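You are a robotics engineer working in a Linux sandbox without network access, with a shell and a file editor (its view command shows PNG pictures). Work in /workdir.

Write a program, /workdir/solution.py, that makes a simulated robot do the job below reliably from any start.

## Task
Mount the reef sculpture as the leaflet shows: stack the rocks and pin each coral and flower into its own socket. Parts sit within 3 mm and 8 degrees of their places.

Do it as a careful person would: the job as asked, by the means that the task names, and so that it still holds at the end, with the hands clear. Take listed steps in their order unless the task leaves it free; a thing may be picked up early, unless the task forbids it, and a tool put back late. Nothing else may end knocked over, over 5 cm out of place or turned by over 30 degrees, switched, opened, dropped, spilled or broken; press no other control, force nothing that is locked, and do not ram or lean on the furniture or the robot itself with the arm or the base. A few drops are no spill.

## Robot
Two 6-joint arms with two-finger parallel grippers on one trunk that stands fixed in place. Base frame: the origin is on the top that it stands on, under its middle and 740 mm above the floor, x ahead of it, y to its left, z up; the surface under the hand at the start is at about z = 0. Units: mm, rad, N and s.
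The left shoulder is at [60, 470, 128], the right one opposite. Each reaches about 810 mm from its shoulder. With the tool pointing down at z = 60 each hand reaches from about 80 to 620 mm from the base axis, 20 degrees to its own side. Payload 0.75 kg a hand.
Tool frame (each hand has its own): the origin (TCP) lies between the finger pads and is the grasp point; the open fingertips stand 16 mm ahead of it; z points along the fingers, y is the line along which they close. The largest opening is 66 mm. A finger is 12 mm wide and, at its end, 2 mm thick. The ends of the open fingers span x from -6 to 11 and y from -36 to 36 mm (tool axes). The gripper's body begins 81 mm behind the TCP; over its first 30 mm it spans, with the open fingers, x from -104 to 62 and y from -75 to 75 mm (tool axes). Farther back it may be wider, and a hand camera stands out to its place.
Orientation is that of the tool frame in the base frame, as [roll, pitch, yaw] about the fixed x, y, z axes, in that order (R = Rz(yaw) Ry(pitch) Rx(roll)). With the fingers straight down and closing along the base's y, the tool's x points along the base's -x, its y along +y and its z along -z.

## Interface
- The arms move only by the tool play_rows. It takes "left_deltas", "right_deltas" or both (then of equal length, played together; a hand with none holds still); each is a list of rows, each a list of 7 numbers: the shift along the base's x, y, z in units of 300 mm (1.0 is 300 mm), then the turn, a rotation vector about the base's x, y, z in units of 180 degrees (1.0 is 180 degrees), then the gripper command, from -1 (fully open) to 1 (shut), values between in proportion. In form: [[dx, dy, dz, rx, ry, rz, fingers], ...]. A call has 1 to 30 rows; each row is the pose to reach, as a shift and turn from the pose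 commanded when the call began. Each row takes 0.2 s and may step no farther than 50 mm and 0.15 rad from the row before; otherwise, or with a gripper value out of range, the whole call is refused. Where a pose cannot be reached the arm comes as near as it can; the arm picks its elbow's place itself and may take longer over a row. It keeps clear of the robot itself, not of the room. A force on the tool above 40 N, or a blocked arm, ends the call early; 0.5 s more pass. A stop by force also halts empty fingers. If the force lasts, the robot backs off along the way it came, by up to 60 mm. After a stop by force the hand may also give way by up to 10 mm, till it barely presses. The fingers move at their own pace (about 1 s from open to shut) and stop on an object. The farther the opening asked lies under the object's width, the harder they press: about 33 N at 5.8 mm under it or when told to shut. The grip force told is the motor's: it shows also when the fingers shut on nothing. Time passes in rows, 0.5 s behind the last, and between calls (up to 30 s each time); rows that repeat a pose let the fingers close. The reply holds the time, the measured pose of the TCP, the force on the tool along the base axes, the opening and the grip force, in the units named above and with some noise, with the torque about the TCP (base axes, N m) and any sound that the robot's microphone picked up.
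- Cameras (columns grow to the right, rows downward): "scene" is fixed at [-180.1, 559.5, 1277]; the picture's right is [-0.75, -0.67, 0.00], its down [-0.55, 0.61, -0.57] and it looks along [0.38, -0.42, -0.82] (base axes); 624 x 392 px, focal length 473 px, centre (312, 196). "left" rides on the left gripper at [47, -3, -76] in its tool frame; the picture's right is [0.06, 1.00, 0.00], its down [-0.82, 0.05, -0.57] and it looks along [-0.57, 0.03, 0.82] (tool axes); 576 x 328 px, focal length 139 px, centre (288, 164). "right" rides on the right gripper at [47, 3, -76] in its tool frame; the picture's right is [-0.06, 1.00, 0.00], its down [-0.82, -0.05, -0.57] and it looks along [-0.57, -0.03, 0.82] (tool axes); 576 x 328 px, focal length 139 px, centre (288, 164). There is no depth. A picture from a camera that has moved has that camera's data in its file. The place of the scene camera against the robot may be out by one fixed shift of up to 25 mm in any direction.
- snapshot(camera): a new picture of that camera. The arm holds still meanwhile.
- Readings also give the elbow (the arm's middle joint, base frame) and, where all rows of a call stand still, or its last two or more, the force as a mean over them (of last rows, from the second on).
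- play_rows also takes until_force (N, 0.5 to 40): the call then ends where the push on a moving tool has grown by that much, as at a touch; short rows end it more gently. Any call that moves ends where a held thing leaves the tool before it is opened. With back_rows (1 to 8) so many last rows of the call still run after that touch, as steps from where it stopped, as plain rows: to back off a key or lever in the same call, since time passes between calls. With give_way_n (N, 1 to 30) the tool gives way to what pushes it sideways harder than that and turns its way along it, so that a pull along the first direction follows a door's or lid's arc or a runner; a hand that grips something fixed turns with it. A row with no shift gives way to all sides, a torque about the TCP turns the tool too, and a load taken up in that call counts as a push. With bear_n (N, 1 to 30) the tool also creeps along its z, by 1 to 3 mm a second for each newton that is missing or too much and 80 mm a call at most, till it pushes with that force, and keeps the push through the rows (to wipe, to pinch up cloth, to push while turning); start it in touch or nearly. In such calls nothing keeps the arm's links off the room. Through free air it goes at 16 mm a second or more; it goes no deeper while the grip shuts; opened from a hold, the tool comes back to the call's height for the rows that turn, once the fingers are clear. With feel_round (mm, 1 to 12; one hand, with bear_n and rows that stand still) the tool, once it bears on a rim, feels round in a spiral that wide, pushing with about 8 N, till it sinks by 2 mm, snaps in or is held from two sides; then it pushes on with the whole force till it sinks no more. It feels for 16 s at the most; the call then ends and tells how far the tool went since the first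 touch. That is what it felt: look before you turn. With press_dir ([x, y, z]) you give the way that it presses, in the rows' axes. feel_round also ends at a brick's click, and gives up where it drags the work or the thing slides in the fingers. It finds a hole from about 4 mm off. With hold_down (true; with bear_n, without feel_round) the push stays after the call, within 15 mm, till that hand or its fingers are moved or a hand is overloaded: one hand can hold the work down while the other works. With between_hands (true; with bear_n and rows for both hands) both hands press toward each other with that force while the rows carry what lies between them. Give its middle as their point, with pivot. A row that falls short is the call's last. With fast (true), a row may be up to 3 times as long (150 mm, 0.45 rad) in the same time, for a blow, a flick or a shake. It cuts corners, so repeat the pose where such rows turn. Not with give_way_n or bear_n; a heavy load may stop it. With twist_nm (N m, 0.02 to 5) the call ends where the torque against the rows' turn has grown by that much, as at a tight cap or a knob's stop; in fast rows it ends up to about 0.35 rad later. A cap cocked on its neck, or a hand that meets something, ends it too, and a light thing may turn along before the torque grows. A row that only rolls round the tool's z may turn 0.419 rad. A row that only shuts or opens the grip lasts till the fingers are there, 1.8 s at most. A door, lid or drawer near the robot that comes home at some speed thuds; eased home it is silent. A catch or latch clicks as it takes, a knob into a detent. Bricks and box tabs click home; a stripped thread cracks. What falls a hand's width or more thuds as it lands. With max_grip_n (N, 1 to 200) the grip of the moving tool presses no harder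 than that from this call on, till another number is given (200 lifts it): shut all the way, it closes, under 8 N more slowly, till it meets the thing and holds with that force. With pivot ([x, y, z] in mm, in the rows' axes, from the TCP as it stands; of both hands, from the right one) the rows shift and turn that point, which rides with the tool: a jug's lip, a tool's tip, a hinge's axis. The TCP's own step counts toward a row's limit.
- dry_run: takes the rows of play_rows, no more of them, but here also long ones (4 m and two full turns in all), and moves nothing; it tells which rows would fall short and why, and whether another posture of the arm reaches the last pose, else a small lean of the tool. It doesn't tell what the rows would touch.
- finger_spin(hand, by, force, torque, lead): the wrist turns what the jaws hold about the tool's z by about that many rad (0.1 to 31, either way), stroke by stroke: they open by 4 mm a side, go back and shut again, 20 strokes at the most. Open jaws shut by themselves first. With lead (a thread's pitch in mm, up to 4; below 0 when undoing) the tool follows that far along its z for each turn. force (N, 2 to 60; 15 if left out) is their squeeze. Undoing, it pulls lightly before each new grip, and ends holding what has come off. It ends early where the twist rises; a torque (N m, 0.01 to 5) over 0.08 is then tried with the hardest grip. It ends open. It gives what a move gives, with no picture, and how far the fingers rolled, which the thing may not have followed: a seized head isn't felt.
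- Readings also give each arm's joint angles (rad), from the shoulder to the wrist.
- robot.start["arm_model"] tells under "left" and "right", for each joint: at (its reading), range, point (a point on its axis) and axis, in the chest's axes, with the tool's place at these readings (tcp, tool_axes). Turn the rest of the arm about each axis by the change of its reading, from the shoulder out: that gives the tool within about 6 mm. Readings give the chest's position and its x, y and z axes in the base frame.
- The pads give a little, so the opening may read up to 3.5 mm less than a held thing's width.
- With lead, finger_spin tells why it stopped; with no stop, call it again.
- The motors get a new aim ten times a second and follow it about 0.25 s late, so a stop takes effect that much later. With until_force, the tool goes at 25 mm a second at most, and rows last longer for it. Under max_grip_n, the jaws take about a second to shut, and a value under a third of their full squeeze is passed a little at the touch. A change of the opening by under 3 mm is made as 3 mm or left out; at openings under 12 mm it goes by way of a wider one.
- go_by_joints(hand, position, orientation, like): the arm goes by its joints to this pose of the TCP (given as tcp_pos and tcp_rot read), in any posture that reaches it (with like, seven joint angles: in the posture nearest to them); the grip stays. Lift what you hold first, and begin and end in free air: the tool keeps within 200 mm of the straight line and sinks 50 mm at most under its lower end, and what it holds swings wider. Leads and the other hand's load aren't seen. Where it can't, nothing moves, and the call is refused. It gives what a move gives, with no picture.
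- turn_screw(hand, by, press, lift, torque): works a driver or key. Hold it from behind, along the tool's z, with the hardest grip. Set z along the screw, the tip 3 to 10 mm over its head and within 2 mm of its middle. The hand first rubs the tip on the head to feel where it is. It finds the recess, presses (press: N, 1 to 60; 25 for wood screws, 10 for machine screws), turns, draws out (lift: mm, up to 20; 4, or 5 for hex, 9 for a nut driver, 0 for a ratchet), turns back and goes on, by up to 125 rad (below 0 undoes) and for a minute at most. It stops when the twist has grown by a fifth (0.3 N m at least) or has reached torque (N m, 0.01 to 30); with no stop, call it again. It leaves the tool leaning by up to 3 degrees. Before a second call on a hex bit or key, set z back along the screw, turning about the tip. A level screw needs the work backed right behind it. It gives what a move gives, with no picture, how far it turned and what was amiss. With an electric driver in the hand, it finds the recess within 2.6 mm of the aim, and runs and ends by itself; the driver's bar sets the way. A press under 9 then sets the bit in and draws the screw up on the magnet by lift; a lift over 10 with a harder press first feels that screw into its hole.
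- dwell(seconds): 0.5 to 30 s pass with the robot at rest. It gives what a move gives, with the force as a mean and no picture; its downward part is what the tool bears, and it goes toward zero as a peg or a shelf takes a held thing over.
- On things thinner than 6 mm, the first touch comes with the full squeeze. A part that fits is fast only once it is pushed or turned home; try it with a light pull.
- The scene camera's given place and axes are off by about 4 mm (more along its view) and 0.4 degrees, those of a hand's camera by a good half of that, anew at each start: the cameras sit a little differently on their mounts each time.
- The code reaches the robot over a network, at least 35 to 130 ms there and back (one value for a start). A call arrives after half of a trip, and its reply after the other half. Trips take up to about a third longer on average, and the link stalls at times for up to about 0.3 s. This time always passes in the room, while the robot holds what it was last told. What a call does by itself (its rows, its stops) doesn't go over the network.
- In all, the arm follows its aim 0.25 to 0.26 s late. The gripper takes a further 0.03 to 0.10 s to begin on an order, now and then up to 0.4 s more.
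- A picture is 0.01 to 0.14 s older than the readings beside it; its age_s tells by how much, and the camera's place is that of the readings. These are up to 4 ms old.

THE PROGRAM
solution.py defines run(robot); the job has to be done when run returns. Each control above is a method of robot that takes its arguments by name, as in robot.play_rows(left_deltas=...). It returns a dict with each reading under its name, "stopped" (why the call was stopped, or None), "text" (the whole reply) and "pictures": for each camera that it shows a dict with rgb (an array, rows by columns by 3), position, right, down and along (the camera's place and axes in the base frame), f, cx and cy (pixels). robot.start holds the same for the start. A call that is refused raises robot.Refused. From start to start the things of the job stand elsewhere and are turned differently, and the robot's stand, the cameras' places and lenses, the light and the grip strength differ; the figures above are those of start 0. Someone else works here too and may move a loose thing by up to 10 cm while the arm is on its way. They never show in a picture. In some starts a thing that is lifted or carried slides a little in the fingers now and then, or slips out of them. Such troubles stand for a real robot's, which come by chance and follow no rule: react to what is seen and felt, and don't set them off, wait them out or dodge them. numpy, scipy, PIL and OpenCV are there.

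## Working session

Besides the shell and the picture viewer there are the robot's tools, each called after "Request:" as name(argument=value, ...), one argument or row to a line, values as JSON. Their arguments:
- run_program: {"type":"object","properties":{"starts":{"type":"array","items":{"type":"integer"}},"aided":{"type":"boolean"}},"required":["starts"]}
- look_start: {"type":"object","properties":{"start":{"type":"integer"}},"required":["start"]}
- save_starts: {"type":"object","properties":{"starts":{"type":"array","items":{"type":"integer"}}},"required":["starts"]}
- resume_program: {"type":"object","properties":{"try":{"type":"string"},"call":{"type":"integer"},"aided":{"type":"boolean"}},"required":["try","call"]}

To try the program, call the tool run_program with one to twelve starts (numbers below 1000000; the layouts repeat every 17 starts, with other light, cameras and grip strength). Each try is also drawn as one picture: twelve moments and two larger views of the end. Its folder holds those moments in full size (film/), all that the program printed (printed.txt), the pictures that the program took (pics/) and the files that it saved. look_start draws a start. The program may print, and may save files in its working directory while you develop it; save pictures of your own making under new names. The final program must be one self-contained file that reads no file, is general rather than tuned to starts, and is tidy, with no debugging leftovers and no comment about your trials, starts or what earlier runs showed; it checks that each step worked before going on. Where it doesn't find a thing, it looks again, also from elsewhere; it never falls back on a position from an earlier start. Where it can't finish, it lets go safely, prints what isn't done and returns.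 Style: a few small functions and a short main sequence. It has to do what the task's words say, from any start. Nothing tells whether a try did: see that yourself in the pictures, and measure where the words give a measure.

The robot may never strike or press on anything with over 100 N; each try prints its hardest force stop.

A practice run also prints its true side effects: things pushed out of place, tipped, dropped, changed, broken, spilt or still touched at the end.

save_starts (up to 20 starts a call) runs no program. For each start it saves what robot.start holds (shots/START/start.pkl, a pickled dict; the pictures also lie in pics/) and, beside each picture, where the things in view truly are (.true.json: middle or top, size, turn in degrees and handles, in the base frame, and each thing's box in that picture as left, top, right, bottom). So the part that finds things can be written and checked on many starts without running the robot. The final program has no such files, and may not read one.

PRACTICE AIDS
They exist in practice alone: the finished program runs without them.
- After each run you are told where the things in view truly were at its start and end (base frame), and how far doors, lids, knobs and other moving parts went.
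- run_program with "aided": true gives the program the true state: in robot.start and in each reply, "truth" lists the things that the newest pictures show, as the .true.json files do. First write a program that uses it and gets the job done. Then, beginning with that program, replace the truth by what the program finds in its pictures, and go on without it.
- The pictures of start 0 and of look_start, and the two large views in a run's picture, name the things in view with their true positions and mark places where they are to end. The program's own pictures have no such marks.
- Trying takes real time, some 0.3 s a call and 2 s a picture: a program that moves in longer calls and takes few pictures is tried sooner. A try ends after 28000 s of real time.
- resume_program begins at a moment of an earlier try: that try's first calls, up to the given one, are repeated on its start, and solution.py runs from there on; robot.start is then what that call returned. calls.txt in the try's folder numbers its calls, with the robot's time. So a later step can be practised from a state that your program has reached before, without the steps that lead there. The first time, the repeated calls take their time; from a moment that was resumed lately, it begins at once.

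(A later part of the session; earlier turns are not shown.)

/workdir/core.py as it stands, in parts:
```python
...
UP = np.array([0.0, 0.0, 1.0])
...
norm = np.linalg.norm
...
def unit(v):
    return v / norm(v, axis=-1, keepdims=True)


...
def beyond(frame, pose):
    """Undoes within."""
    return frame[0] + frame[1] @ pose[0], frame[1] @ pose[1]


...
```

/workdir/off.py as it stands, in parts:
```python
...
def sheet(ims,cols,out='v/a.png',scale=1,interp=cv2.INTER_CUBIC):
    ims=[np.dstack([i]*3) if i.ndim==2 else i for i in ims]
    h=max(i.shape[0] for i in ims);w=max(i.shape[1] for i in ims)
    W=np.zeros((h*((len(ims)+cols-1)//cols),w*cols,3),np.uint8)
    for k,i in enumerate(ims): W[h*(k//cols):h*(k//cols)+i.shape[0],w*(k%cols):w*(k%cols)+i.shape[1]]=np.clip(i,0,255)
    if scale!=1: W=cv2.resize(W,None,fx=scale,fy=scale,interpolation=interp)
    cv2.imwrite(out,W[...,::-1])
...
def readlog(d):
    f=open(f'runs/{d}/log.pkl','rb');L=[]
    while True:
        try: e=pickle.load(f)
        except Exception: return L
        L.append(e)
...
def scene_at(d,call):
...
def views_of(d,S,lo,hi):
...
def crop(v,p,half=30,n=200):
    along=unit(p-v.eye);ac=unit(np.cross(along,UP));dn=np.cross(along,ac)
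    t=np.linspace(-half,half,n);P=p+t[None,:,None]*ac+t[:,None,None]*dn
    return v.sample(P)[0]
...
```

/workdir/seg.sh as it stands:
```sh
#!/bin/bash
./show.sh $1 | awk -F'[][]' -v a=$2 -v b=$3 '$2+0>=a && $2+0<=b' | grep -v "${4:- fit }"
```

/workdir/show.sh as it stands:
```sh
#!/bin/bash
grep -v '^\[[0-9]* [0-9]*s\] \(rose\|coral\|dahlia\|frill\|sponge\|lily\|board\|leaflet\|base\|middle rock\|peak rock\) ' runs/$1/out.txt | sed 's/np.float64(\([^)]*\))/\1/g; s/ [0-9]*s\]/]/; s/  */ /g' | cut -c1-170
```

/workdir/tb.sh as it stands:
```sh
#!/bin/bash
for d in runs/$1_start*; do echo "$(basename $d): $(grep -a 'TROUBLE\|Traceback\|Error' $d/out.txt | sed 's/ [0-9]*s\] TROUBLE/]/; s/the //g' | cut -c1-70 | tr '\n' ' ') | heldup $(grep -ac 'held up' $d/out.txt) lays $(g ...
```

Request:
run_program(
  starts=[44,43,41,34,35,37,39,40,45,46,47,50],
  aided=true,
)

```text
start 44: the program ran to its end; ended at 1545 s after 1021 calls; force stops 0; side effects: none; picture: runs/023_start44/film.png
truly, at the start (base frame, mm): reef base middle [350.0, -40.0, 27.0], turned -90.0 degrees; middle rock middle [445.0, 250.0, 46.0], turned -84.0 degrees; peak rock middle [245.0, 185.0, 39.0], turned -90.0 degrees; pinned rose middle [349.0, -556.0, 17.0], turned 68.0 degrees; pinned dahlia middle [570.0, -309.0, 19.0], turned 27.0 degrees; pinned branch coral middle [211.0, 442.0, 20.0], turned -68.0 degrees; pinned lettuce coral middle [470.0, -415.0, 27.0], turned -58.0 degrees; pinned rose middle [320.0, -340.0, 24.0], turned -27.0 degrees; pinned tube sponge middle [665.0, -413.0, 25.0], turned -18.0 degrees; pinned dahlia middle [325.0, 185.0, 26.0], turned 4.0 degrees; pinned branch coral middle [485.0, -544.0, 20.0], turned -142.0 degrees; pinned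 lettuce coral middle [320.0, -415.0, 27.0], turned 20.0 degrees; pinned rose middle [249.0, -558.0, 17.0], turned 137.0 degrees; pinned branch coral middle [437.0, 439.0, 20.0], turned 53.0 degrees; pinned dahlia middle [135.0, -362.0, 19.0], turned 6.0 degrees; pinned tube sponge middle [502.0, -95.0, 25.0], turned 161.0 degrees
truly, at the end (base frame, mm): reef base middle [350.0, -40.0, 27.0], turned -90.0 degrees; middle rock middle [351.0, -40.0, 68.0], turned -90.0 degrees; peak rock middle [350.0, -40.0, 94.0], turned -90.0 degrees; pinned rose middle [264.0, -74.0, 46.0], turned 158.0 degrees; pinned tube sponge middle [403.0, 50.0, 54.0], turned -65.0 degrees; pinned dahlia middle [394.0, -4.0, 81.0], turned 47.0 degrees; pinned branch coral middle [264.0, -5.0, 49.0], turned 53.0 degrees; pinned lettuce coral middle [436.0, -75.0, 49.0], turned 90.0 degrees; pinned rose middle [307.0, -4.0, 79.0], turned -15.0 degrees; pinned tube sponge middle [297.0, -129.0, 54.0], turned 12.0 degrees; pinned dahlia middle [350.0, 71.0, 48.0], turned 33.0 degrees; pinned lettuce coral middle [297.0, 50.0, 49.0], turned 58.0 degrees; pinned branch coral middle [403.0, -130.0, 49.0], turned -23.0 degrees; pinned lettuce coral middle [307.0, -76.0, 82.0], turned 42.0 degrees; pinned rose middle [350.0, -104.0, 79.0], turned 125.0 degrees; pinned branch coral middle [395.0, -76.0, 82.0], turned -19.0 degrees
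[1019 1540s] seated dahlia True [ 1.  -1.8  0.3]
[1019 1540s]       covered [-9.  -9.8 -9.8  0.   0.  -9.6  0.   6.2  4.1  5.8  0. ] [0. 0. 0. 0. 0. 0. 0. 0. 0. 0. 0.]
The sculpture is mounted.

start 43: the program ran to its end; ended at 1889 s after 1304 calls; force stops 0; side effects: none; picture: runs/023_start43/film.png
truly, at the start (base frame, mm): reef base middle [350.0, -40.0, 27.0], turned -90.0 degrees; middle rock middle [445.0, 250.0, 46.0], turned -84.0 degrees; peak rock middle [245.0, 185.0, 39.0], turned -90.0 degrees; pinned rose middle [245.0, -415.0, 24.0], turned -121.0 degrees; pinned tube sponge middle [165.0, 292.0, 25.0], turned 11.0 degrees; pinned dahlia middle [610.0, -293.0, 19.0], turned 51.0 degrees; pinned branch coral middle [325.0, 260.0, 27.0], turned -43.0 degrees; pinned lettuce coral middle [586.0, -362.0, 20.0], turned 13.0 degrees; pinned rose middle [320.0, -340.0, 24.0], turned -27.0 degrees; pinned tube sponge middle [395.0, -265.0, 32.0], turned 67.0 degrees; pinned dahlia middle [252.0, 493.0, 12.0], turned 84.0 degrees; pinned lettuce coral middle [245.0, 260.0, 27.0], turned 98.0 degrees; pinned branch coral middle [502.0, -179.0, 20.0], turned -103.0 degrees; pinned lettuce coral middle [397.0, -545.0, 20.0], turned -100.0 degrees; pinned rose middle [123.0, -301.0, 17.0], turned 132.0 degrees; pinned branch coral middle [325.0, 335.0, 27.0], turned -90.0 degrees
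truly, at the end (base frame, mm): reef base middle [350.0, -40.0, 27.0], turned -90.0 degrees; middle rock middle [350.0, -39.0, 68.0], turned -90.0 degrees; peak rock middle [349.0, -40.0, 94.0], turned -90.0 degrees; pinned rose middle [264.0, -74.0, 46.0], turned 105.0 degrees; pinned tube sponge middle [403.0, 50.0, 54.0], turned -102.0 degrees; pinned dahlia middle [394.0, -4.0, 81.0], turned 22.0 degrees; pinned branch coral middle [393.0, -75.0, 82.0], turned -74.0 degrees; pinned lettuce coral middle [436.0, -74.0, 49.0], turned 113.0 degrees; pinned rose middle [435.0, -6.0, 46.0], turned -26.0 degrees; pinned tube sponge middle [297.0, -130.0, 54.0], turned 86.0 degrees; pinned dahlia middle [350.0, 71.0, 48.0], turned 85.0 degrees; pinned lettuce coral middle [297.0, 50.0, 49.0], turned 57.0 degrees; pinned branch coral middle [403.0, -130.0, 49.0], turned -73.0 degrees; pinned lettuce coral middle [305.0, -75.0, 82.0], turned 14.0 degrees; pinned rose middle [306.0, -3.0, 79.0], turned -89.0 degrees; pinned branch coral middle [265.0, -5.0, 49.0], turned -142.0 degrees
[1302 1882s] seated dahlia True [-1.2 -0.7  0.1]
[1302 1882s]       covered [-3.8  0.8 -6.6  0.   0.  -9.5  0.   0.   2.9  6.2  5.8  0.  -8.2] [0. 0. 0. 0. 0. 0. 0. 0. 0. 0. 0. 0. 0.]
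The sculpture is mounted.

start 41: the program ran to its end; ended at 1443 s after 959 calls; force stops 0; side effects: none; picture: runs/023_start41/film.png
truly, at the start (base frame, mm): reef base middle [350.0, -40.0, 27.0], turned -90.0 degrees; middle rock middle [445.0, 250.0, 46.0], turned -84.0 degrees; peak rock middle [245.0, 185.0, 39.0], turned -90.0 degrees; pinned rose middle [201.0, -536.0, 17.0], turned 56.0 degrees; pinned tube sponge middle [171.0, 302.0, 25.0], turned 102.0 degrees; pinned dahlia middle [395.0, -340.0, 26.0], turned 114.0 degrees; pinned branch coral middle [325.0, 260.0, 27.0], turned -43.0 degrees; pinned lettuce coral middle [470.0, -415.0, 27.0], turned -58.0 degrees; pinned rose middle [616.0, -312.0, 17.0], turned -21.0 degrees; pinned tube sponge middle [591.0, -425.0, 25.0], turned -48.0 degrees; pinned dahlia middle [309.0, 444.0, 19.0], turned 9.0 degrees; pinned lettuce coral middle [245.0, 260.0, 27.0], turned 98.0 degrees; pinned branch coral middle [395.0, -415.0, 27.0], turned 161.0 degrees; pinned lettuce coral middle [319.0, -540.0, 20.0], turned 111.0 degrees; pinned rose middle [245.0, -340.0, 24.0], turned -168.0 degrees; pinned branch coral middle [280.0, 460.0, 10.0], turned 39.0 degrees
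truly, at the end (base frame, mm): reef base middle [350.0, -40.0, 27.0], turned -90.0 degrees; middle rock middle [350.0, -39.0, 68.0], turned -90.0 degrees; peak rock middle [350.0, -39.0, 94.0], turned -91.0 degrees; pinned rose middle [350.0, -103.0, 79.0], turned -85.0 degrees; pinned tube sponge middle [403.0, 50.0, 54.0], turned -57.0 degrees; pinned dahlia middle [394.0, -4.0, 81.0], turned 145.0 degrees; pinned branch coral middle [394.0, -75.0, 82.0], turned -13.0 degrees; pinned lettuce coral middle [436.0, -74.0, 49.0], turned 39.0 degrees; pinned rose middle [306.0, -3.0, 79.0], turned -50.0 degrees; pinned tube sponge middle [297.0, -130.0, 54.0], turned -8.0 degrees; pinned dahlia middle [350.0, 71.0, 48.0], turned 85.0 degrees; pinned lettuce coral middle [297.0, 50.0, 49.0], turned 138.0 degrees; pinned branch coral middle [403.0, -130.0, 49.0], turned -159.0 degrees; pinned lettuce coral middle [306.0, -75.0, 82.0], turned 36.0 degrees; pinned rose middle [265.0, -74.0, 46.0], turned 176.0 degrees; pinned branch coral middle [264.0, -5.0, 49.0], turned -157.0 degrees
[957 1436s] seated dahlia True [ 0.4 -1.7  0.8]
[957 1436s]       covered [-7.8 -9.8 -9.8  0.   0.  -9.5  0.   1.5  4.7  1.  -9.4  0. ] [0. 0. 0. 0. 0. 0. 0. 0. 0. 0. 0. 0.]
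The sculpture is mounted.

start 34: the program ran to its end; ended at 1292 s after 846 calls; force stops 0; side effects: none; picture: runs/023_start34/film.png
truly, at the start (base frame, mm): reef base middle [350.0, -40.0, 27.0], turned -90.0 degrees; middle rock middle [445.0, 250.0, 46.0], turned -84.0 degrees; peak rock middle [245.0, 185.0, 39.0], turned -90.0 degrees; pinned rose middle [245.0, -415.0, 24.0], turned -121.0 degrees; pinned tube sponge middle [245.0, 335.0, 32.0], turned 51.0 degrees; pinned dahlia middle [584.0, -311.0, 19.0], turned 13.0 degrees; pinned branch coral middle [325.0, 260.0, 27.0], turned -43.0 degrees; pinned lettuce coral middle [470.0, -415.0, 27.0], turned -58.0 degrees; pinned rose middle [320.0, -340.0, 24.0], turned -27.0 degrees; pinned tube sponge middle [395.0, -265.0, 32.0], turned 67.0 degrees; pinned dahlia middle [316.0, 485.0, 16.0], turned 0.0 degrees; pinned lettuce coral middle [159.0, 337.0, 20.0], turned 156.0 degrees; pinned branch coral middle [661.0, -406.0, 20.0], turned 110.0 degrees; pinned lettuce coral middle [220.0, -475.0, 20.0], turned 76.0 degrees; pinned rose middle [185.0, -333.0, 17.0], turned 77.0 degrees; pinned branch coral middle [427.0, 451.0, 20.0], turned -103.0 degrees
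truly, at the end (base frame, mm): reef base middle [350.0, -40.0, 27.0], turned -90.0 degrees; middle rock middle [350.0, -40.0, 68.0], turned -91.0 degrees; peak rock middle [349.0, -40.0, 94.0], turned -92.0 degrees; pinned rose middle [349.0, -104.0, 79.0], turned -179.0 degrees; pinned tube sponge middle [403.0, 50.0, 54.0], turned 29.0 degrees; pinned dahlia middle [394.0, -5.0, 81.0], turned -37.0 degrees; pinned branch coral middle [393.0, -77.0, 82.0], turned -15.0 degrees; pinned lettuce coral middle [305.0, -75.0, 82.0], turned -39.0 degrees; pinned rose middle [264.0, -75.0, 46.0], turned -48.0 degrees; pinned tube sponge middle [297.0, -130.0, 54.0], turned 67.0 degrees; pinned dahlia middle [350.0, 71.0, 48.0], turned -5.0 degrees; pinned lettuce coral middle [297.0, 50.0, 49.0], turned 6.0 degrees; pinned branch coral middle [403.0, -130.0, 49.0], turned -169.0 degrees; pinned lettuce coral middle [435.0, -75.0, 49.0], turned -75.0 degrees; pinned rose middle [306.0, -3.0, 79.0], turned -105.0 degrees; pinned branch coral middle [264.0, -6.0, 49.0], turned -145.0 degrees
[844 1286s] seated dahlia True [ 0.5 -1.3 -0.6]
[844 1286s]       covered [-9.  -9.8 -9.8  0.   0.  -9.6  0.   0.   0.  10.1 -7.2  0. ] [0. 0. 0. 0. 0. 0. 0. 0. 0. 0. 0. 0.]
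The sculpture is mounted.

start 35: the program ran to its end; ended at 1271 s after 850 calls; force stops 0; side effects: none; picture: runs/023_start35/film.png
truly, at the start (base frame, mm): reef base middle [350.0, -40.0, 27.0], turned -90.0 degrees; middle rock middle [445.0, 250.0, 46.0], turned -84.0 degrees; peak rock middle [245.0, 185.0, 39.0], turned -90.0 degrees; pinned rose middle [245.0, -415.0, 24.0], turned -121.0 degrees; pinned tube sponge middle [139.0, 343.0, 25.0], turned 93.0 degrees; pinned dahlia middle [488.0, -549.0, 19.0], turned -77.0 degrees; pinned lettuce coral middle [248.0, -473.0, 20.0], turned -75.0 degrees; pinned rose middle [320.0, -340.0, 24.0], turned -27.0 degrees; pinned tube sponge middle [609.0, -448.0, 25.0], turned 142.0 degrees; pinned dahlia middle [415.0, 390.0, 19.0], turned -166.0 degrees; pinned lettuce coral middle [245.0, 260.0, 27.0], turned 98.0 degrees; pinned branch coral middle [316.0, -509.0, 20.0], turned -176.0 degrees; pinned lettuce coral middle [122.0, -350.0, 20.0], turned 167.0 degrees; pinned rose middle [245.0, -340.0, 24.0], turned -168.0 degrees; pinned branch coral middle [218.0, 392.0, 20.0], turned -85.0 degrees; pinned dahlia middle [470.0, -340.0, 26.0], turned -105.0 degrees
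truly, at the end (base frame, mm): reef base middle [350.0, -40.0, 27.0], turned -90.0 degrees; middle rock middle [349.0, -40.0, 68.0], turned -90.0 degrees; peak rock middle [349.0, -40.0, 94.0], turned -90.0 degrees; pinned rose middle [349.0, -104.0, 79.0], turned 180.0 degrees; pinned tube sponge middle [403.0, 50.0, 54.0], turned -148.0 degrees; pinned dahlia middle [350.0, -151.0, 48.0], turned -17.0 degrees; pinned branch coral middle [393.0, -75.0, 82.0], turned 111.0 degrees; pinned lettuce coral middle [305.0, -76.0, 82.0], turned -115.0 degrees; pinned rose middle [435.0, -6.0, 46.0], turned -46.0 degrees; pinned tube sponge middle [297.0, -130.0, 54.0], turned -148.0 degrees; pinned dahlia middle [350.0, 71.0, 48.0], turned 24.0 degrees; pinned lettuce coral middle [297.0, 50.0, 49.0], turned 57.0 degrees; pinned branch coral middle [403.0, -130.0, 49.0], turned -106.0 degrees; pinned lettuce coral middle [435.0, -74.0, 49.0], turned -94.0 degrees; pinned rose middle [264.0, -75.0, 46.0], turned -137.0 degrees; pinned branch coral middle [264.0, -5.0, 49.0], turned 125.0 degrees
[848 1266s] seated dahlia True [-1.4  0.2  0.2]
[848 1266s]       covered [ 2.3 -9.8 -1.5  0.   0.  -6.2  0.   0.   0.   6.1  0. ] [0. 0. 0. 0. 0. 0. 0. 0. 0. 0. 0.]
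The sculpture is mounted.

start 37: the program ran to its end; ended at 1457 s after 907 calls; force stops 0; side effects: none; picture: runs/023_start37/film.png
truly, at the start (base frame, mm): reef base middle [350.0, 60.0, 27.0], turned -90.0 degrees; middle rock middle [445.0, 350.0, 46.0], turned -84.0 degrees; peak rock middle [245.0, 285.0, 39.0], turned -90.0 degrees; pinned rose middle [70.0, -265.0, 17.0], turned 145.0 degrees; pinned tube sponge middle [245.0, 435.0, 32.0], turned 51.0 degrees; pinned dahlia middle [395.0, -240.0, 26.0], turned 114.0 degrees; pinned branch coral middle [372.0, 493.0, 20.0], turned -8.0 degrees; pinned lettuce coral middle [490.0, -373.0, 20.0], turned -129.0 degrees; pinned rose middle [529.0, -194.0, 17.0], turned 97.0 degrees; pinned tube sponge middle [395.0, -165.0, 32.0], turned 67.0 degrees; pinned dahlia middle [325.0, 285.0, 26.0], turned 4.0 degrees; pinned lettuce coral middle [245.0, 360.0, 27.0], turned 98.0 degrees; pinned branch coral middle [478.0, -443.0, 20.0], turned 107.0 degrees; pinned lettuce coral middle [320.0, -315.0, 27.0], turned 20.0 degrees; pinned rose middle [189.0, -247.0, 17.0], turned -55.0 degrees; pinned branch coral middle [302.0, 587.0, 20.0], turned -41.0 degrees
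truly, at the end (base frame, mm): reef base middle [350.0, 60.0, 27.0], turned -90.0 degrees; middle rock middle [350.0, 61.0, 68.0], turned -90.0 degrees; peak rock middle [350.0, 60.0, 94.0], turned -91.0 degrees; pinned rose middle [264.0, 26.0, 46.0], turned -124.0 degrees; pinned tube sponge middle [403.0, 150.0, 54.0], turned -138.0 degrees; pinned dahlia middle [394.0, 96.0, 81.0], turned 92.0 degrees; pinned branch coral middle [394.0, 24.0, 82.0], turned -88.0 degrees; pinned lettuce coral middle [306.0, 25.0, 82.0], turned -21.0 degrees; pinned rose middle [307.0, 97.0, 79.0], turned 108.0 degrees; pinned tube sponge middle [297.0, -30.0, 54.0], turned 68.0 degrees; pinned dahlia middle [350.0, 171.0, 48.0], turned -15.0 degrees; pinned lettuce coral middle [297.0, 150.0, 49.0], turned 79.0 degrees; pinned branch coral middle [403.0, -30.0, 49.0], turned -143.0 degrees; pinned lettuce coral middle [435.0, 26.0, 49.0], turned -1.0 degrees; pinned rose middle [436.0, 95.0, 46.0], turned 146.0 degrees; pinned branch coral middle [264.0, 94.0, 49.0], turned -81.0 degrees
[905 1451s] seated dahlia True [ 0.6  0.4 -0.3]
[905 1451s]       covered [ 9.3  9.4  0.   0.   0.   0.   0.  -8.  11.6  9.8  0.   0. ] [0. 0. 0. 0. 0. 0. 0. 0. 0. 0. 0. 0.]
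The sculpture is mounted.

start 39: the program ran to its end; ended at 1603 s after 1040 calls; force stops 0; side effects: none; picture: runs/023_start39/film.png
truly, at the start (base frame, mm): reef base middle [350.0, 60.0, 27.0], turned -90.0 degrees; middle rock middle [445.0, 350.0, 46.0], turned -84.0 degrees; peak rock middle [245.0, 285.0, 39.0], turned -90.0 degrees; pinned rose middle [208.0, -409.0, 17.0], turned -102.0 degrees; pinned tube sponge middle [245.0, 435.0, 32.0], turned 51.0 degrees; pinned dahlia middle [438.0, -432.0, 19.0], turned -156.0 degrees; pinned branch coral middle [350.0, 545.0, 20.0], turned 177.0 degrees; pinned lettuce coral middle [470.0, -315.0, 27.0], turned -58.0 degrees; pinned rose middle [320.0, -240.0, 24.0], turned -27.0 degrees; pinned tube sponge middle [633.0, -347.0, 25.0], turned 4.0 degrees; pinned dahlia middle [325.0, 285.0, 26.0], turned 4.0 degrees; pinned lettuce coral middle [245.0, 360.0, 27.0], turned 98.0 degrees; pinned branch coral middle [356.0, -419.0, 20.0], turned 170.0 degrees; pinned lettuce coral middle [615.0, -233.0, 20.0], turned 125.0 degrees; pinned rose middle [101.0, -308.0, 17.0], turned -141.0 degrees; pinned branch coral middle [187.0, 524.0, 20.0], turned -138.0 degrees
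truly, at the end (base frame, mm): reef base middle [350.0, 60.0, 27.0], turned -90.0 degrees; middle rock middle [351.0, 60.0, 68.0], turned -90.0 degrees; peak rock middle [351.0, 60.0, 94.0], turned -90.0 degrees; pinned rose middle [351.0, -4.0, 79.0], turned 148.0 degrees; pinned tube sponge middle [403.0, 150.0, 54.0], turned -98.0 degrees; pinned dahlia middle [350.0, -51.0, 48.0], turned -125.0 degrees; pinned branch coral middle [264.0, 94.0, 49.0], turned -44.0 degrees; pinned lettuce coral middle [307.0, 24.0, 82.0], turned -47.0 degrees; pinned rose middle [306.0, 95.0, 79.0], turned -96.0 degrees; pinned tube sponge middle [297.0, -30.0, 54.0], turned 64.0 degrees; pinned dahlia middle [350.0, 171.0, 48.0], turned -27.0 degrees; pinned lettuce coral middle [297.0, 150.0, 49.0], turned 83.0 degrees; pinned branch coral middle [403.0, -30.0, 49.0], turned -149.0 degrees; pinned lettuce coral middle [436.0, 26.0, 49.0], turned -164.0 degrees; pinned rose middle [436.0, 95.0, 46.0], turned -125.0 degrees; pinned branch coral middle [395.0, 24.0, 82.0], turned 2.0 degrees
[1038 1596s] seated dahlia True [ 0.4  0.1 -0.2]
[1038 1596s]       covered [15.6 -4.7  0.   0.   0.  -9.8 -9.8  0.   0.   0.   0. ] [0. 0. 0. 0. 0. 0. 0. 0. 0. 0. 0.]
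The sculpture is mounted.

start 40: the program ran to its end; ended at 1376 s after 921 calls; force stops 0; side effects: none; picture: runs/023_start40/film.png
truly, at the start (base frame, mm): reef base middle [350.0, -40.0, 27.0], turned -90.0 degrees; middle rock middle [445.0, 250.0, 46.0], turned -84.0 degrees; peak rock middle [245.0, 185.0, 39.0], turned -90.0 degrees; pinned rose middle [197.0, -512.0, 17.0], turned 51.0 degrees; pinned tube sponge middle [171.0, 334.0, 25.0], turned -23.0 degrees; pinned dahlia middle [320.0, -340.0, 26.0], turned 127.0 degrees; pinned branch coral middle [364.0, 528.0, 20.0], turned -94.0 degrees; pinned lettuce coral middle [470.0, -415.0, 27.0], turned -58.0 degrees; pinned rose middle [601.0, -435.0, 17.0], turned -107.0 degrees; pinned tube sponge middle [322.0, -544.0, 25.0], turned 75.0 degrees; pinned dahlia middle [325.0, 185.0, 26.0], turned 4.0 degrees; pinned lettuce coral middle [245.0, 260.0, 27.0], turned 98.0 degrees; pinned branch coral middle [390.0, -532.0, 20.0], turned -19.0 degrees; pinned lettuce coral middle [462.0, -525.0, 20.0], turned -110.0 degrees; pinned rose middle [245.0, -340.0, 24.0], turned -168.0 degrees; pinned branch coral middle [279.0, 476.0, 20.0], turned -49.0 degrees
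truly, at the end (base frame, mm): reef base middle [350.0, -40.0, 27.0], turned -90.0 degrees; middle rock middle [350.0, -39.0, 68.0], turned -90.0 degrees; peak rock middle [351.0, -39.0, 94.0], turned -98.0 degrees; pinned rose middle [350.0, -103.0, 79.0], turned -29.0 degrees; pinned tube sponge middle [403.0, 50.0, 54.0], turned 86.0 degrees; pinned dahlia middle [350.0, -151.0, 48.0], turned 147.0 degrees; pinned branch coral middle [265.0, -6.0, 49.0], turned -114.0 degrees; pinned lettuce coral middle [436.0, -74.0, 49.0], turned 42.0 degrees; pinned rose middle [264.0, -75.0, 46.0], turned -77.0 degrees; pinned tube sponge middle [297.0, -130.0, 54.0], turned 145.0 degrees; pinned dahlia middle [350.0, 71.0, 48.0], turned -30.0 degrees; pinned lettuce coral middle [297.0, 50.0, 49.0], turned 118.0 degrees; pinned branch coral middle [403.0, -130.0, 49.0], turned 41.0 degrees; pinned lettuce coral middle [306.0, -76.0, 82.0], turned -80.0 degrees; pinned rose middle [436.0, -6.0, 46.0], turned 162.0 degrees; pinned branch coral middle [394.0, -75.0, 82.0], turned -69.0 degrees
[919 1370s] seated dahlia True [0.8 0.1 0.1]
[919 1370s]       covered [-9.1 -9.8 -9.8  0.   0.  -9.6  0.  -9.5  4.2  9.8  0. ] [0. 0. 0. 0. 0. 0. 0. 0. 0. 0. 0.]
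The sculpture is mounted.

start 45: the program ran to its end; ended at 1269 s after 849 calls; force stops 0; side effects: none; picture: runs/023_start45/film.png
truly, at the start (base frame, mm): reef base middle [350.0, -40.0, 27.0], turned -90.0 degrees; middle rock middle [445.0, 250.0, 46.0], turned -84.0 degrees; peak rock middle [245.0, 185.0, 39.0], turned -90.0 degrees; pinned rose middle [245.0, -415.0, 24.0], turned -121.0 degrees; pinned tube sponge middle [245.0, 335.0, 32.0], turned 51.0 degrees; pinned dahlia middle [395.0, -340.0, 26.0], turned 114.0 degrees; pinned branch coral middle [325.0, 260.0, 27.0], turned -43.0 degrees; pinned lettuce coral middle [492.0, -471.0, 20.0], turned 68.0 degrees; pinned rose middle [343.0, -513.0, 17.0], turned -46.0 degrees; pinned tube sponge middle [395.0, -265.0, 32.0], turned 67.0 degrees; pinned lettuce coral middle [130.0, 335.0, 20.0], turned 111.0 degrees; pinned branch coral middle [642.0, -381.0, 20.0], turned 178.0 degrees; pinned lettuce coral middle [419.0, -511.0, 20.0], turned -144.0 degrees; pinned rose middle [245.0, -473.0, 17.0], turned -77.0 degrees; pinned branch coral middle [392.0, 475.0, 20.0], turned 43.0 degrees; pinned dahlia middle [186.0, -448.0, 19.0], turned -62.0 degrees
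truly, at the end (base frame, mm): reef base middle [350.0, -40.0, 27.0], turned -90.0 degrees; middle rock middle [350.0, -40.0, 68.0], turned -91.0 degrees; peak rock middle [351.0, -39.0, 94.0], turned -91.0 degrees; pinned rose middle [436.0, -6.0, 46.0], turned -129.0 degrees; pinned tube sponge middle [403.0, 50.0, 54.0], turned 30.0 degrees; pinned dahlia middle [395.0, -5.0, 81.0], turned 115.0 degrees; pinned branch coral middle [394.0, -76.0, 82.0], turned -74.0 degrees; pinned lettuce coral middle [436.0, -74.0, 49.0], turned 127.0 degrees; pinned rose middle [350.0, -103.0, 79.0], turned -37.0 degrees; pinned tube sponge middle [297.0, -130.0, 54.0], turned 98.0 degrees; pinned dahlia middle [350.0, 71.0, 48.0], turned -155.0 degrees; pinned lettuce coral middle [297.0, 50.0, 49.0], turned -39.0 degrees; pinned branch coral middle [403.0, -130.0, 49.0], turned -82.0 degrees; pinned lettuce coral middle [306.0, -75.0, 82.0], turned -113.0 degrees; pinned rose middle [264.0, -74.0, 46.0], turned 41.0 degrees; pinned branch coral middle [265.0, -6.0, 49.0], turned -38.0 degrees
[847 1262s] seated dahlia True [ 0.9  0.1 -0.1]
[847 1262s]       covered [-9.4 -9.3  0.   0.   0.  -9.6  8.  -7.4] [0. 0. 0. 0. 0. 0. 0. 0.]
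The sculpture is mounted.

start 46: the program ran to its end; ended at 1283 s after 829 calls; force stops 0; side effects: none; picture: runs/023_start46/film.png
truly, at the start (base frame, mm): reef base middle [350.0, -40.0, 27.0], turned -90.0 degrees; middle rock middle [445.0, 250.0, 46.0], turned -84.0 degrees; peak rock middle [245.0, 185.0, 39.0], turned -90.0 degrees; pinned rose middle [245.0, -415.0, 24.0], turned -121.0 degrees; pinned tube sponge middle [147.0, 359.0, 25.0], turned 159.0 degrees; pinned dahlia middle [395.0, -340.0, 26.0], turned 114.0 degrees; pinned branch coral middle [353.0, 486.0, 20.0], turned -23.0 degrees; pinned lettuce coral middle [490.0, -546.0, 20.0], turned 68.0 degrees; pinned rose middle [320.0, -340.0, 24.0], turned -27.0 degrees; pinned tube sponge middle [638.0, -334.0, 25.0], turned 124.0 degrees; pinned dahlia middle [325.0, 185.0, 26.0], turned 4.0 degrees; pinned lettuce coral middle [245.0, 260.0, 27.0], turned 98.0 degrees; pinned branch coral middle [616.0, -405.0, 20.0], turned -77.0 degrees; pinned lettuce coral middle [279.0, -475.0, 20.0], turned 106.0 degrees; pinned rose middle [362.0, -526.0, 17.0], turned -176.0 degrees; pinned branch coral middle [371.0, 401.0, 10.0], turned -116.0 degrees
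truly, at the end (base frame, mm): reef base middle [350.0, -40.0, 27.0], turned -90.0 degrees; middle rock middle [349.0, -40.0, 68.0], turned -90.0 degrees; peak rock middle [349.0, -40.0, 94.0], turned -90.0 degrees; pinned rose middle [265.0, -74.0, 46.0], turned 39.0 degrees; pinned tube sponge middle [403.0, 49.0, 54.0], turned 119.0 degrees; pinned dahlia middle [393.0, -4.0, 81.0], turned 135.0 degrees; pinned branch coral middle [264.0, -6.0, 49.0], turned -31.0 degrees; pinned lettuce coral middle [305.0, -75.0, 82.0], turned 157.0 degrees; pinned rose middle [436.0, -5.0, 46.0], turned -46.0 degrees; pinned tube sponge middle [297.0, -130.0, 54.0], turned 153.0 degrees; pinned dahlia middle [350.0, 71.0, 48.0], turned -26.0 degrees; pinned lettuce coral middle [297.0, 50.0, 49.0], turned 117.0 degrees; pinned branch coral middle [403.0, -130.0, 49.0], turned 23.0 degrees; pinned lettuce coral middle [435.0, -74.0, 49.0], turned -65.0 degrees; pinned rose middle [349.0, -104.0, 79.0], turned -146.0 degrees; pinned branch coral middle [393.0, -76.0, 82.0], turned 125.0 degrees
[827 1277s] seated dahlia True [-0.5 -0.7  0.1]
[827 1277s]       covered [ 2.3 -3.  -7.4  0.   0.  -9.3  0.   0.  -9.7 13.3  2.3  0.   0. ] [0. 0. 0. 0. 0. 0. 0. 0. 0. 0. 0. 0. 0.]
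The sculpture is mounted.

start 47: the program ran to its end; ended at 1400 s after 885 calls; force stops 0; side effects: none; picture: runs/023_start47/film.png
truly, at the start (base frame, mm): reef base middle [350.0, 60.0, 27.0], turned -90.0 degrees; middle rock middle [445.0, 350.0, 46.0], turned -84.0 degrees; peak rock middle [245.0, 285.0, 39.0], turned -90.0 degrees; pinned rose middle [330.0, -407.0, 17.0], turned 177.0 degrees; pinned tube sponge middle [245.0, 435.0, 32.0], turned 51.0 degrees; pinned dahlia middle [240.0, -414.0, 19.0], turned -13.0 degrees; pinned branch coral middle [298.0, 543.0, 20.0], turned 164.0 degrees; pinned lettuce coral middle [492.0, -448.0, 20.0], turned 35.0 degrees; pinned rose middle [320.0, -240.0, 24.0], turned -27.0 degrees; pinned tube sponge middle [671.0, -291.0, 25.0], turned -45.0 degrees; pinned dahlia middle [505.0, 81.0, 19.0], turned -4.0 degrees; pinned lettuce coral middle [245.0, 360.0, 27.0], turned 98.0 degrees; pinned branch coral middle [332.0, -474.0, 20.0], turned -41.0 degrees; pinned lettuce coral middle [117.0, -336.0, 20.0], turned -84.0 degrees; pinned rose middle [622.0, -402.0, 11.0], turned 92.0 degrees; pinned branch coral middle [353.0, 618.0, 20.0], turned -104.0 degrees
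truly, at the end (base frame, mm): reef base middle [350.0, 60.0, 27.0], turned -90.0 degrees; middle rock middle [350.0, 60.0, 68.0], turned -89.0 degrees; peak rock middle [350.0, 60.0, 94.0], turned -89.0 degrees; pinned rose middle [351.0, -4.0, 79.0], turned 148.0 degrees; pinned tube sponge middle [403.0, 150.0, 54.0], turned -109.0 degrees; pinned dahlia middle [350.0, -51.0, 48.0], turned -74.0 degrees; pinned branch coral middle [394.0, 26.0, 82.0], turned 130.0 degrees; pinned lettuce coral middle [307.0, 23.0, 82.0], turned 66.0 degrees; pinned rose middle [436.0, 95.0, 46.0], turned 145.0 degrees; pinned tube sponge middle [297.0, -29.0, 54.0], turned -5.0 degrees; pinned dahlia middle [350.0, 171.0, 48.0], turned -13.0 degrees; pinned lettuce coral middle [297.0, 150.0, 49.0], turned 83.0 degrees; pinned branch coral middle [403.0, -30.0, 49.0], turned 18.0 degrees; pinned lettuce coral middle [436.0, 26.0, 49.0], turned 101.0 degrees; pinned rose middle [264.0, 26.0, 46.0], turned -5.0 degrees; pinned branch coral middle [264.0, 95.0, 49.0], turned 156.0 degrees
[883 1393s] seated dahlia True [ 0.4  1.8 -0.3]
[883 1393s]       covered [16.3 -1.1  0.   0.   0.  -9.8 -9.8  0.   0.  15.7  0. ] [0.  0.  0.  0.  0.  0.1 0.  0.  0.  0.  0. ]
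The sculpture is mounted.

start 50: the program ran to its end; ended at 1291 s after 863 calls; force stops 0; side effects: none; picture: runs/023_start50/film.png
truly, at the start (base frame, mm): reef base middle [350.0, 60.0, 27.0], turned -90.0 degrees; middle rock middle [445.0, 350.0, 46.0], turned -84.0 degrees; peak rock middle [245.0, 285.0, 39.0], turned -90.0 degrees; pinned rose middle [259.0, -301.0, 24.0], turned -121.0 degrees; pinned tube sponge middle [190.0, 440.0, 25.0], turned 37.0 degrees; pinned dahlia middle [612.0, -277.0, 19.0], turned -85.0 degrees; pinned lettuce coral middle [548.0, -212.0, 20.0], turned 163.0 degrees; pinned rose middle [607.0, -368.0, 17.0], turned -115.0 degrees; pinned tube sponge middle [409.0, -151.0, 32.0], turned 67.0 degrees; pinned dahlia middle [325.0, 285.0, 26.0], turned 4.0 degrees; pinned lettuce coral middle [245.0, 360.0, 27.0], turned 98.0 degrees; pinned branch coral middle [168.0, -393.0, 20.0], turned 165.0 degrees; pinned lettuce coral middle [240.0, -396.0, 20.0], turned -61.0 degrees; pinned rose middle [259.0, -226.0, 24.0], turned -168.0 degrees; pinned branch coral middle [397.0, 587.0, 20.0], turned -97.0 degrees; pinned dahlia middle [470.0, -426.0, 19.0], turned -102.0 degrees
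truly, at the end (base frame, mm): reef base middle [350.0, 60.0, 27.0], turned -90.0 degrees; middle rock middle [350.0, 61.0, 68.0], turned -90.0 degrees; peak rock middle [350.0, 61.0, 94.0], turned -90.0 degrees; pinned rose middle [435.0, 95.0, 46.0], turned 56.0 degrees; pinned tube sponge middle [403.0, 150.0, 54.0], turned 58.0 degrees; pinned dahlia middle [394.0, 97.0, 81.0], turned -66.0 degrees; pinned branch coral middle [394.0, 25.0, 82.0], turned 96.0 degrees; pinned lettuce coral middle [436.0, 26.0, 49.0], turned 145.0 degrees; pinned rose middle [350.0, -3.0, 79.0], turned -65.0 degrees; pinned tube sponge middle [350.0, 125.0, 87.0], turned 148.0 degrees; pinned dahlia middle [350.0, 171.0, 48.0], turned -6.0 degrees; pinned lettuce coral middle [297.0, 150.0, 49.0], turned 78.0 degrees; pinned branch coral middle [403.0, -30.0, 49.0], turned 85.0 degrees; pinned lettuce coral middle [306.0, 24.0, 82.0], turned 79.0 degrees; pinned rose middle [306.0, 96.0, 79.0], turned -167.0 degrees; pinned branch coral middle [264.0, 94.0, 49.0], turned -116.0 degrees
[861 1286s] seated dahlia True [0.9 0.2 0.2]
[861 1286s]       covered [21.2  0.8  0.   0.   0.   0.   0.  -5.7  0. ] [0. 0. 0. 0. 0. 0. 0. 0. 0.]
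The sculpture is mounted.
```

```bash
cd /workdir; export OMP_NUM_THREADS=1 OPENBLAS_NUM_THREADS=1; ./tb.sh 023; ./seg.sh 023_start40 130 200 | cut -c1-130 | head -40; python3 - <<'E'
from off import *
L=readlog('023_start40');last=None
for k,(n,kw,r) in enumerate(L[:260]):
    for t in r.get('truth') or []:
        if t['name']=='peak rock':
            x=(t['centre'],t['yaw'],t['tilt'])
            if x!=last: print(k,n,x)
            last=x
E
```

```text
023_start34:  | heldup 0 lays 1 short 0
023_start35:  | heldup 1 lays 0 short 0
023_start37:  | heldup 4 lays 1 short 0
023_start39: [579] coral is not where it was  | heldup 7 lays 1 short 0
023_start40: [148] peak rock is not where it was  | heldup 0 lays 0 short 0
023_start41: [732] frill is not where it was  | heldup 0 lays 1 short 0
023_start43: [595] rose is not where it was [963] lily does not go in [1100] lily does not go in [1149] base is not in sight  | heldup 18 lays 2 short 0
023_start44: [670] rose is not where it was  | heldup 1 lays 3 short 0
023_start45:  | heldup 1 lays 0 short 0
023_start46:  | heldup 0 lays 0 short 0
023_start47:  | heldup 0 lays 2 short 0
023_start50:  | heldup 2 lays 1 short 0
[131] in [0. 0.3 0.6]
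[140] seated middle rock True [-0.3 0.3 0.5] [0.1 0. 0.3]
[140] ===== peak rock middle rock [ 0. 0. 37.]
[146] examined peak rock True [247. 185.7 56.8] 0 0
[146] grip peak rock left score 9.78 pick 7.89 hold 20.0 66.0
[148] TROUBLE the peak rock is not where it was
0 start ([245.0, 185.0, 39.0], -90.0, 0)
145 play_rows ([274.0, 176.0, 39.0], -98.0, 0)
```

```bash
cd /workdir; export OMP_NUM_THREADS=1 OPENBLAS_NUM_THREADS=1; ./seg.sh 023_start43 825 1250 XXX | cut -c1-130 | grep -v "  over" | head -150
```

```text
[827] frill [(0.76, 64), (0.74, 64), (0.69, 64), (0.59, 64)]
[827] examined frill True [ 370.6 -548.3 2.3] 64 -172
[827] grip frill right score 8.6 pick 6.74 hold 21.0 46.0
[829] fit frill 0.8 [-0.3 0.3 -0.3] [ 0.6 -0. -0.3]
[829] fit frill 0.92 [-0.4 0.8 -0.9] [ 1.7 -0. -0.8]
[837] at grip [ 1.7 -0.8 1.3]
[841] fit frill 0.95 [-1.1 1.5 -1.7] [ 0.5 0.2 -0. ]
[841] hold [ 2.1 -1.3 0.2] [-0.4 0.2 0.2] 31.6
[841] seat plan 6.6 (1.0471975511965976, 0.0)
[844] fit frill 0.94 [-1.2 0.9 -1.9] [ 0.1 -0. 0. ]
[844] hold [-1.4 -0.6 -1.9] [-0.1 -0. 0. ] 31.6
[844] ring 1 1 [-1. -0.5 -0. ]
[848] fit frill 0.92 [-1. 0.9 -2.2] [ 0.1 -0.3 0. ]
[848] hold [-1.3 -0.4 -2.2] [-0.1 -0.3 0. ] 31.6
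[848] ring 1 1 [0.1 0. 0. ]
[850] over (0, 0) [-0.2 0.7 16.9]
[853] in [ 0.2 0.6 -2. ]
[857] fit frill 0.93 [-1.7 -1.4 0.5] [-0. -0.8 -0. ]
[857] seated frill True [-2.1 -1.3 0.5]
[857] ===== lily peak rock [ 0. 0. -13.]
[863] lily [(0.58, 90), (0.57, 54), (0.55, 54), (0.54, 90)]
[863] examined lily True [ 514.4 -441.4 17.4] 90 -67
[863] grip lily right score 8.06 pick 6.95 hold 50.0 50.0
[865] fit lily 0.46 [0.4 0.8 0.9] [ 3.6 -0.1 -0. ]
[865] fit lily 0.7 [-0. -0.4 0.7] [-1.3 -0. 0. ]
[871] at grip [ 0.3 0.3 -0.1]
[875] fit lily 0.32 [ 4.8 1.6 -0.4] [ 1. -4.1 0. ]
[875] hold not seen
[875] seat plan 5.96 (0.5235987755982988, 0.0)
[877] fit lily 0.21 [ 1.8 0.4 -0.1] [ 0.3 -2.6 0. ]
[877] hold not seen
[877] ring 1 1 [-1. 0.1 -0. ]
[881] fit lily 0.58 [ 0.2 1.2 -0.2] [ 0.6 -0.2 0. ]
[881] hold [-0.4 1.1 -0.2] [-0.4 -0.2 0.5] 36.4
[881] ring 1 1 [0.1 0.3 0. ]
[883] over (0, 0) [-0.3 0.2 17.2]
[885] held up [ 1.6 1.7 -2.8] [ 3. 1. -2.8]
[890] fit lily 0.64 [ 0.2 1.2 -0.3] [ 0.6 -0.2 -0. ]
[890] hold [-0.4 1.1 -0.3] [-0.4 -0.2 0.5] 36.4
[890] ring 1 1 [0.6 0.6 0. ]
[894] over (0, 0) [-0.7 0.7 17.4]
[896] held up [ 0.5 2.3 -0.1] [ 3.6 0.7 -2.9]
[901] fit lily 0.61 [ 0.2 1.2 -0.3] [ 0.7 -0.2 0. ]
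[901] hold [-0.4 1.2 -0.3] [-0.4 -0.2 0.5] 36.4
[901] ring 1 1 [-0.5 -0.4 -0. ]
[904] over (0, 0) [-0.3 0.7 17.7]
[906] held up [ 1. 2.8 -0.2] [ 3.7 0.6 -3.1]
[911] fit lily 0.49 [ 0.3 1.4 -0.3] [ 0.8 -0.2 0. ]
[911] hold [-0.4 1.3 -0.3] [-0.5 -0.2 0.6] 36.4
[911] ring 1 1 [0.2 0.3 0. ]
[913] over (2.5, 0) [ 0.4 -0.1 16.8]
[915] held up [ 0.9 1.8 -0.1] [ 3.7 1.2 -3.2]
[920] fit lily 0.57 [ 0.2 1.3 -0.2] [ 0.7 -0.2 -0. ]
[920] hold [-0.4 1.2 -0.2] [-0.4 -0.2 0.5] 36.4
[920] ring 1 1 [ 0.2 -0.1 0. ]
[922] over (-2.5, 0) [-0.3 0.2 17.7]
[924] held up [ 1.1 2.3 -0.1] [ 4. 1.1 -3.3]
[929] fit lily 0.58 [ 0.2 0.8 -0.3] [ 0.4 -0.2 -0. ]
[929] hold [-0.2 0.8 -0.3] [-0.3 -0.2 0.3] 36.0
[929] ring 1 1 [-0.2 -0.2 -0. ]
[931] over (0, 2.5) [-0.5 0.4 17.3]
[933] held up [ 0.9 1.9 -0.1] [ 4.3 1.2 -3.4]
[938] fit lily 0.48 [0.5 1.5 0.2] [ 0.9 -0.6 0. ]
[938] hold [-0.2 1.6 0.2] [-0.6 -0.6 0.7] 36.0
[938] ring 1 1 [0.1 0.6 0. ]
[941] over (0, -2.5) [-0.1 -0.6 16. ]
[943] held up [0.9 2.7 0.5] [ 3.3 0.5 -2.9]
[948] fit lily 0.49 [0.3 1.2 0. ] [ 0.6 -0.2 -0. ]
[948] hold [-0.3 1.2 -0. ] [-0.4 -0.2 0.5] 36.0
[948] ring 1 1 [-0. -0.4 -0. ]
[950] over (4.5, 0) [-0.5 0.2 16.3]
[952] held up [ 0.9 1.4 -0.5] [ 3.9 1.6 -3.4]
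[957] fit lily 0.67 [0.2 0.9 0.3] [ 0.5 -0.1 0. ]
[957] hold [-0.3 0.9 0.3] [-0.3 -0.1 0.4] 36.0
[957] ring 1 1 [-0.3 0.2 -0. ]
[959] over (-4.5, 0) [-0.6 0.2 17.6]
[961] held up [ 0.4 1.7 -0. ] [ 4.8 1.6 -3.5]
[963] TROUBLE the lily does not go in
[1012] seat plan 5.78 (1.5707963267948966, 0.0)
[1015] fit lily 0.44 [2.5 0.1 0.9] [ 0.1 -3.9 -0. ]
[1015] hold [-0.1 2.5 0.9] [-0. -3.9 0.1] 36.0
[1015] fit lily 0.43 [ 2.1 0.1 -0.3] [ 0. -3.3 -0. ]
[1015] hold [-0.1 2.1 -0.2] [-0. -3.3 0. ] 36.0
[1015] fit lily 0.4 [ 2. 0.1 -0.4] [ 0. -3.3 -0. ]
[1015] hold [-0.1 2. -0.2] [-0. -3.3 0. ] 36.0
[1015] fit lily 0.37 [ 1.7 0. -0.3] [ 0. -2.9 -0. ]
[1015] hold not seen
[1015] ring 1 1 [-0.5 1.8 0. ]
[1020] fit lily 0.05 [2.9 0. 0.2] [ 0. -4.4 -0. ]
[1020] hold not seen
[1020] ring 1 1 [-0. -0.2 -0. ]
[1022] over (0, 0) [ 0.8 0.1 16.8]
[1024] held up [ 2.2 1.7 -1.9] [-1.3 1.3 -1.9]
[1029] fit lily 0.06 [3. 0. 0.3] [-0. -4.5 0. ]
[1029] hold not seen
[1029] ring 1 1 [0.1 0.1 0. ]
[1031] over (0, 0) [ 0. -1.1 17.4]
[1033] held up [ 1.6 1.9 -0.3] [-0.9 1.5 -2.2]
[1038] fit lily 0.07 [3. 0.1 0.4] [ 0. -4.6 0. ]
[1038] hold not seen
[1038] ring 1 1 [-0.1 -0. -0. ]
[1040] over (0, 0) [ 0.8 -0.1 17.8]
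[1042] held up [ 2. 1.7 -0.4] [-1.2 2.1 -2.6]
[1047] fit lily 0.0 [-0. 0. 0.] [ 0. -0. 0.]
[1047] hold not seen
[1047] ring 1 1 [-0.1 0.2 0. ]
[1050] over (2.5, 0) [ 0.2 -0.3 17.6]
[1052] held up [1.8 2. 0.2] [-1. 1.6 -2.4]
[1057] fit lily 0.13 [3. 0.1 0.5] [ 0. -4.6 0. ]
[1057] hold not seen
[1057] ring 1 1 [-0.1 0.1 0. ]
[1060] over (-2.5, 0) [ 0.1 -0.7 16.1]
[1062] held up [ 2. 2.1 -0.1] [-1.1 1.9 -2.5]
[1067] fit lily 0.08 [2.9 0. 0.8] [ 0. -4.6 0. ]
[1067] hold not seen
[1067] ring 1 1 [-0. 0.2 0. ]
[1069] over (0, 2.5) [ 0.6 0. 17.6]
[1071] held up [ 1.6 2.4 -0.1] [-0.8 1.7 -2.6]
[1076] fit lily 0.08 [2.7 0.1 1.2] [ 0.1 -4.3 0. ]
[1076] hold not seen
[1076] ring 1 1 [-0.4 -0.1 -0. ]
[1078] over (0, -2.5) [ 0.9 -0.5 17.5]
[1080] held up [2.4 1.7 0.1] [-1.5 2.1 -2.6]
[1085] fit lily 0.0 [-0. 0. 0.] [-0. -0. 0.]
[1085] hold not seen
[1085] ring 1 1 [ 0.3 -0. -0. ]
[1087] over (4.5, 0) [ 0.5 -0.7 18.2]
[1089] held up [ 2.3 1.5 -0. ] [-1.3 2.1 -2.6]
[1094] fit lily 0.11 [2.7 0.1 1.3] [ 0. -4.3 0. ]
[1094] hold not seen
[1094] ring 1 1 [-0. -0.1 -0. ]
[1096] over (-4.5, 0) [ 0.7 -0.7 16.9]
[1098] held up [ 2. 2.2 -0. ] [-1.1 2. -2.6]
[1100] TROUBLE the lily does not go in
[1149] TROUBLE the base is not in sight
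[1197] seat plan 6.9 (1.2217304763960306, 0.0)
[1197] lay 7.27 [ 91.1 -135.4 2.4] [0.4 0.7 0.6]
[1207] ===== lily peak rock [ 0. 0. -13.]
[1213] lily [(0.74, 54), (0.74, 54), (0.73, 54), (0.64, 90)]
[1213] examined lily True [ 86.5 -139. 1.5] 54 56
[1213] grip lily right score 9.69 pick 7.57 hold 36.0 50.0
[1215] fit lily 0.75 [ 0.1 -0.3 -0.5] [-2. -0. 1.4]
[1215] fit lily 0.81 [-0.4 0.4 -0.5] [ 0. 0. -0.]
[1221] at grip [0.1 0.4 0.3]
[1225] fit lily 0.47 [-1.5 -0.2 -1.4] [-0. 0.4 0. ]
[1225] hold [-0.9 -1.9 0.4] [ 0. 0.4 -0. ] 36.7
[1225] seat plan 7.38 (1.0471975511965976, 0.0)
[1227] fit lily 0.81 [-0.8 -0.8 -2.4] [-0.5 1. -0. ]
[1227] hold [ 0.3 -1.1 -2.4] [ 0.4 1. -0.3] 36.7
[1227] ring 1 1 [-0.9 0. -0. ]
```

```bash
cd /workdir; export OMP_NUM_THREADS=1 OPENBLAS_NUM_THREADS=1; python3 - <<'E'
from off import *
d='023_start43';S=scene_at(d,875);V=views_of(d,S,858,1030);print(list(V));a=S.arms[1]
ims=[]
for k in (859,861,863,865):
    ims.append(crop(V[k],np.array([514,-441,17.])+25*np.array([.39,-.92,0]),35,260))
for k in (875,877,881,886,897,1015,1020,1025):
    v=V[k];p=beyond(v.tool,a.hold);c=p[0]+20*p[1][:,2]
    im=crop(v,c,30,260).copy()
    along=unit(c-v.eye);ac=unit(np.cross(along,UP));dn=np.cross(along,ac)
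    for h in (0,13,21,38):
        x=p[0]+h*p[1][:,2]-v.eye;x=x/(x@along)*norm(c-v.eye);cv2.circle(im,(int(130+x@ac*260/60),int(130+x@dn*260/60)),2,(255,0,0),-1)
    ims.append(im)
sheet(ims,4)
E
```

```text
[859, 861, 863, 865, 875, 877, 881, 886, 890, 897, 901, 907, 911, 916, 920, 925, 929, 934, 938, 944, 948, 953, 957, 962, 966, 968, 970, 972, 974, 976, 978, 980, 982, 984, 986, 988, 990, 992, 994, 996, 998, 1000, 1002, 1004, 1006, 1008, 1010, 1012, 1015, 1020, 1025, 1029]
```

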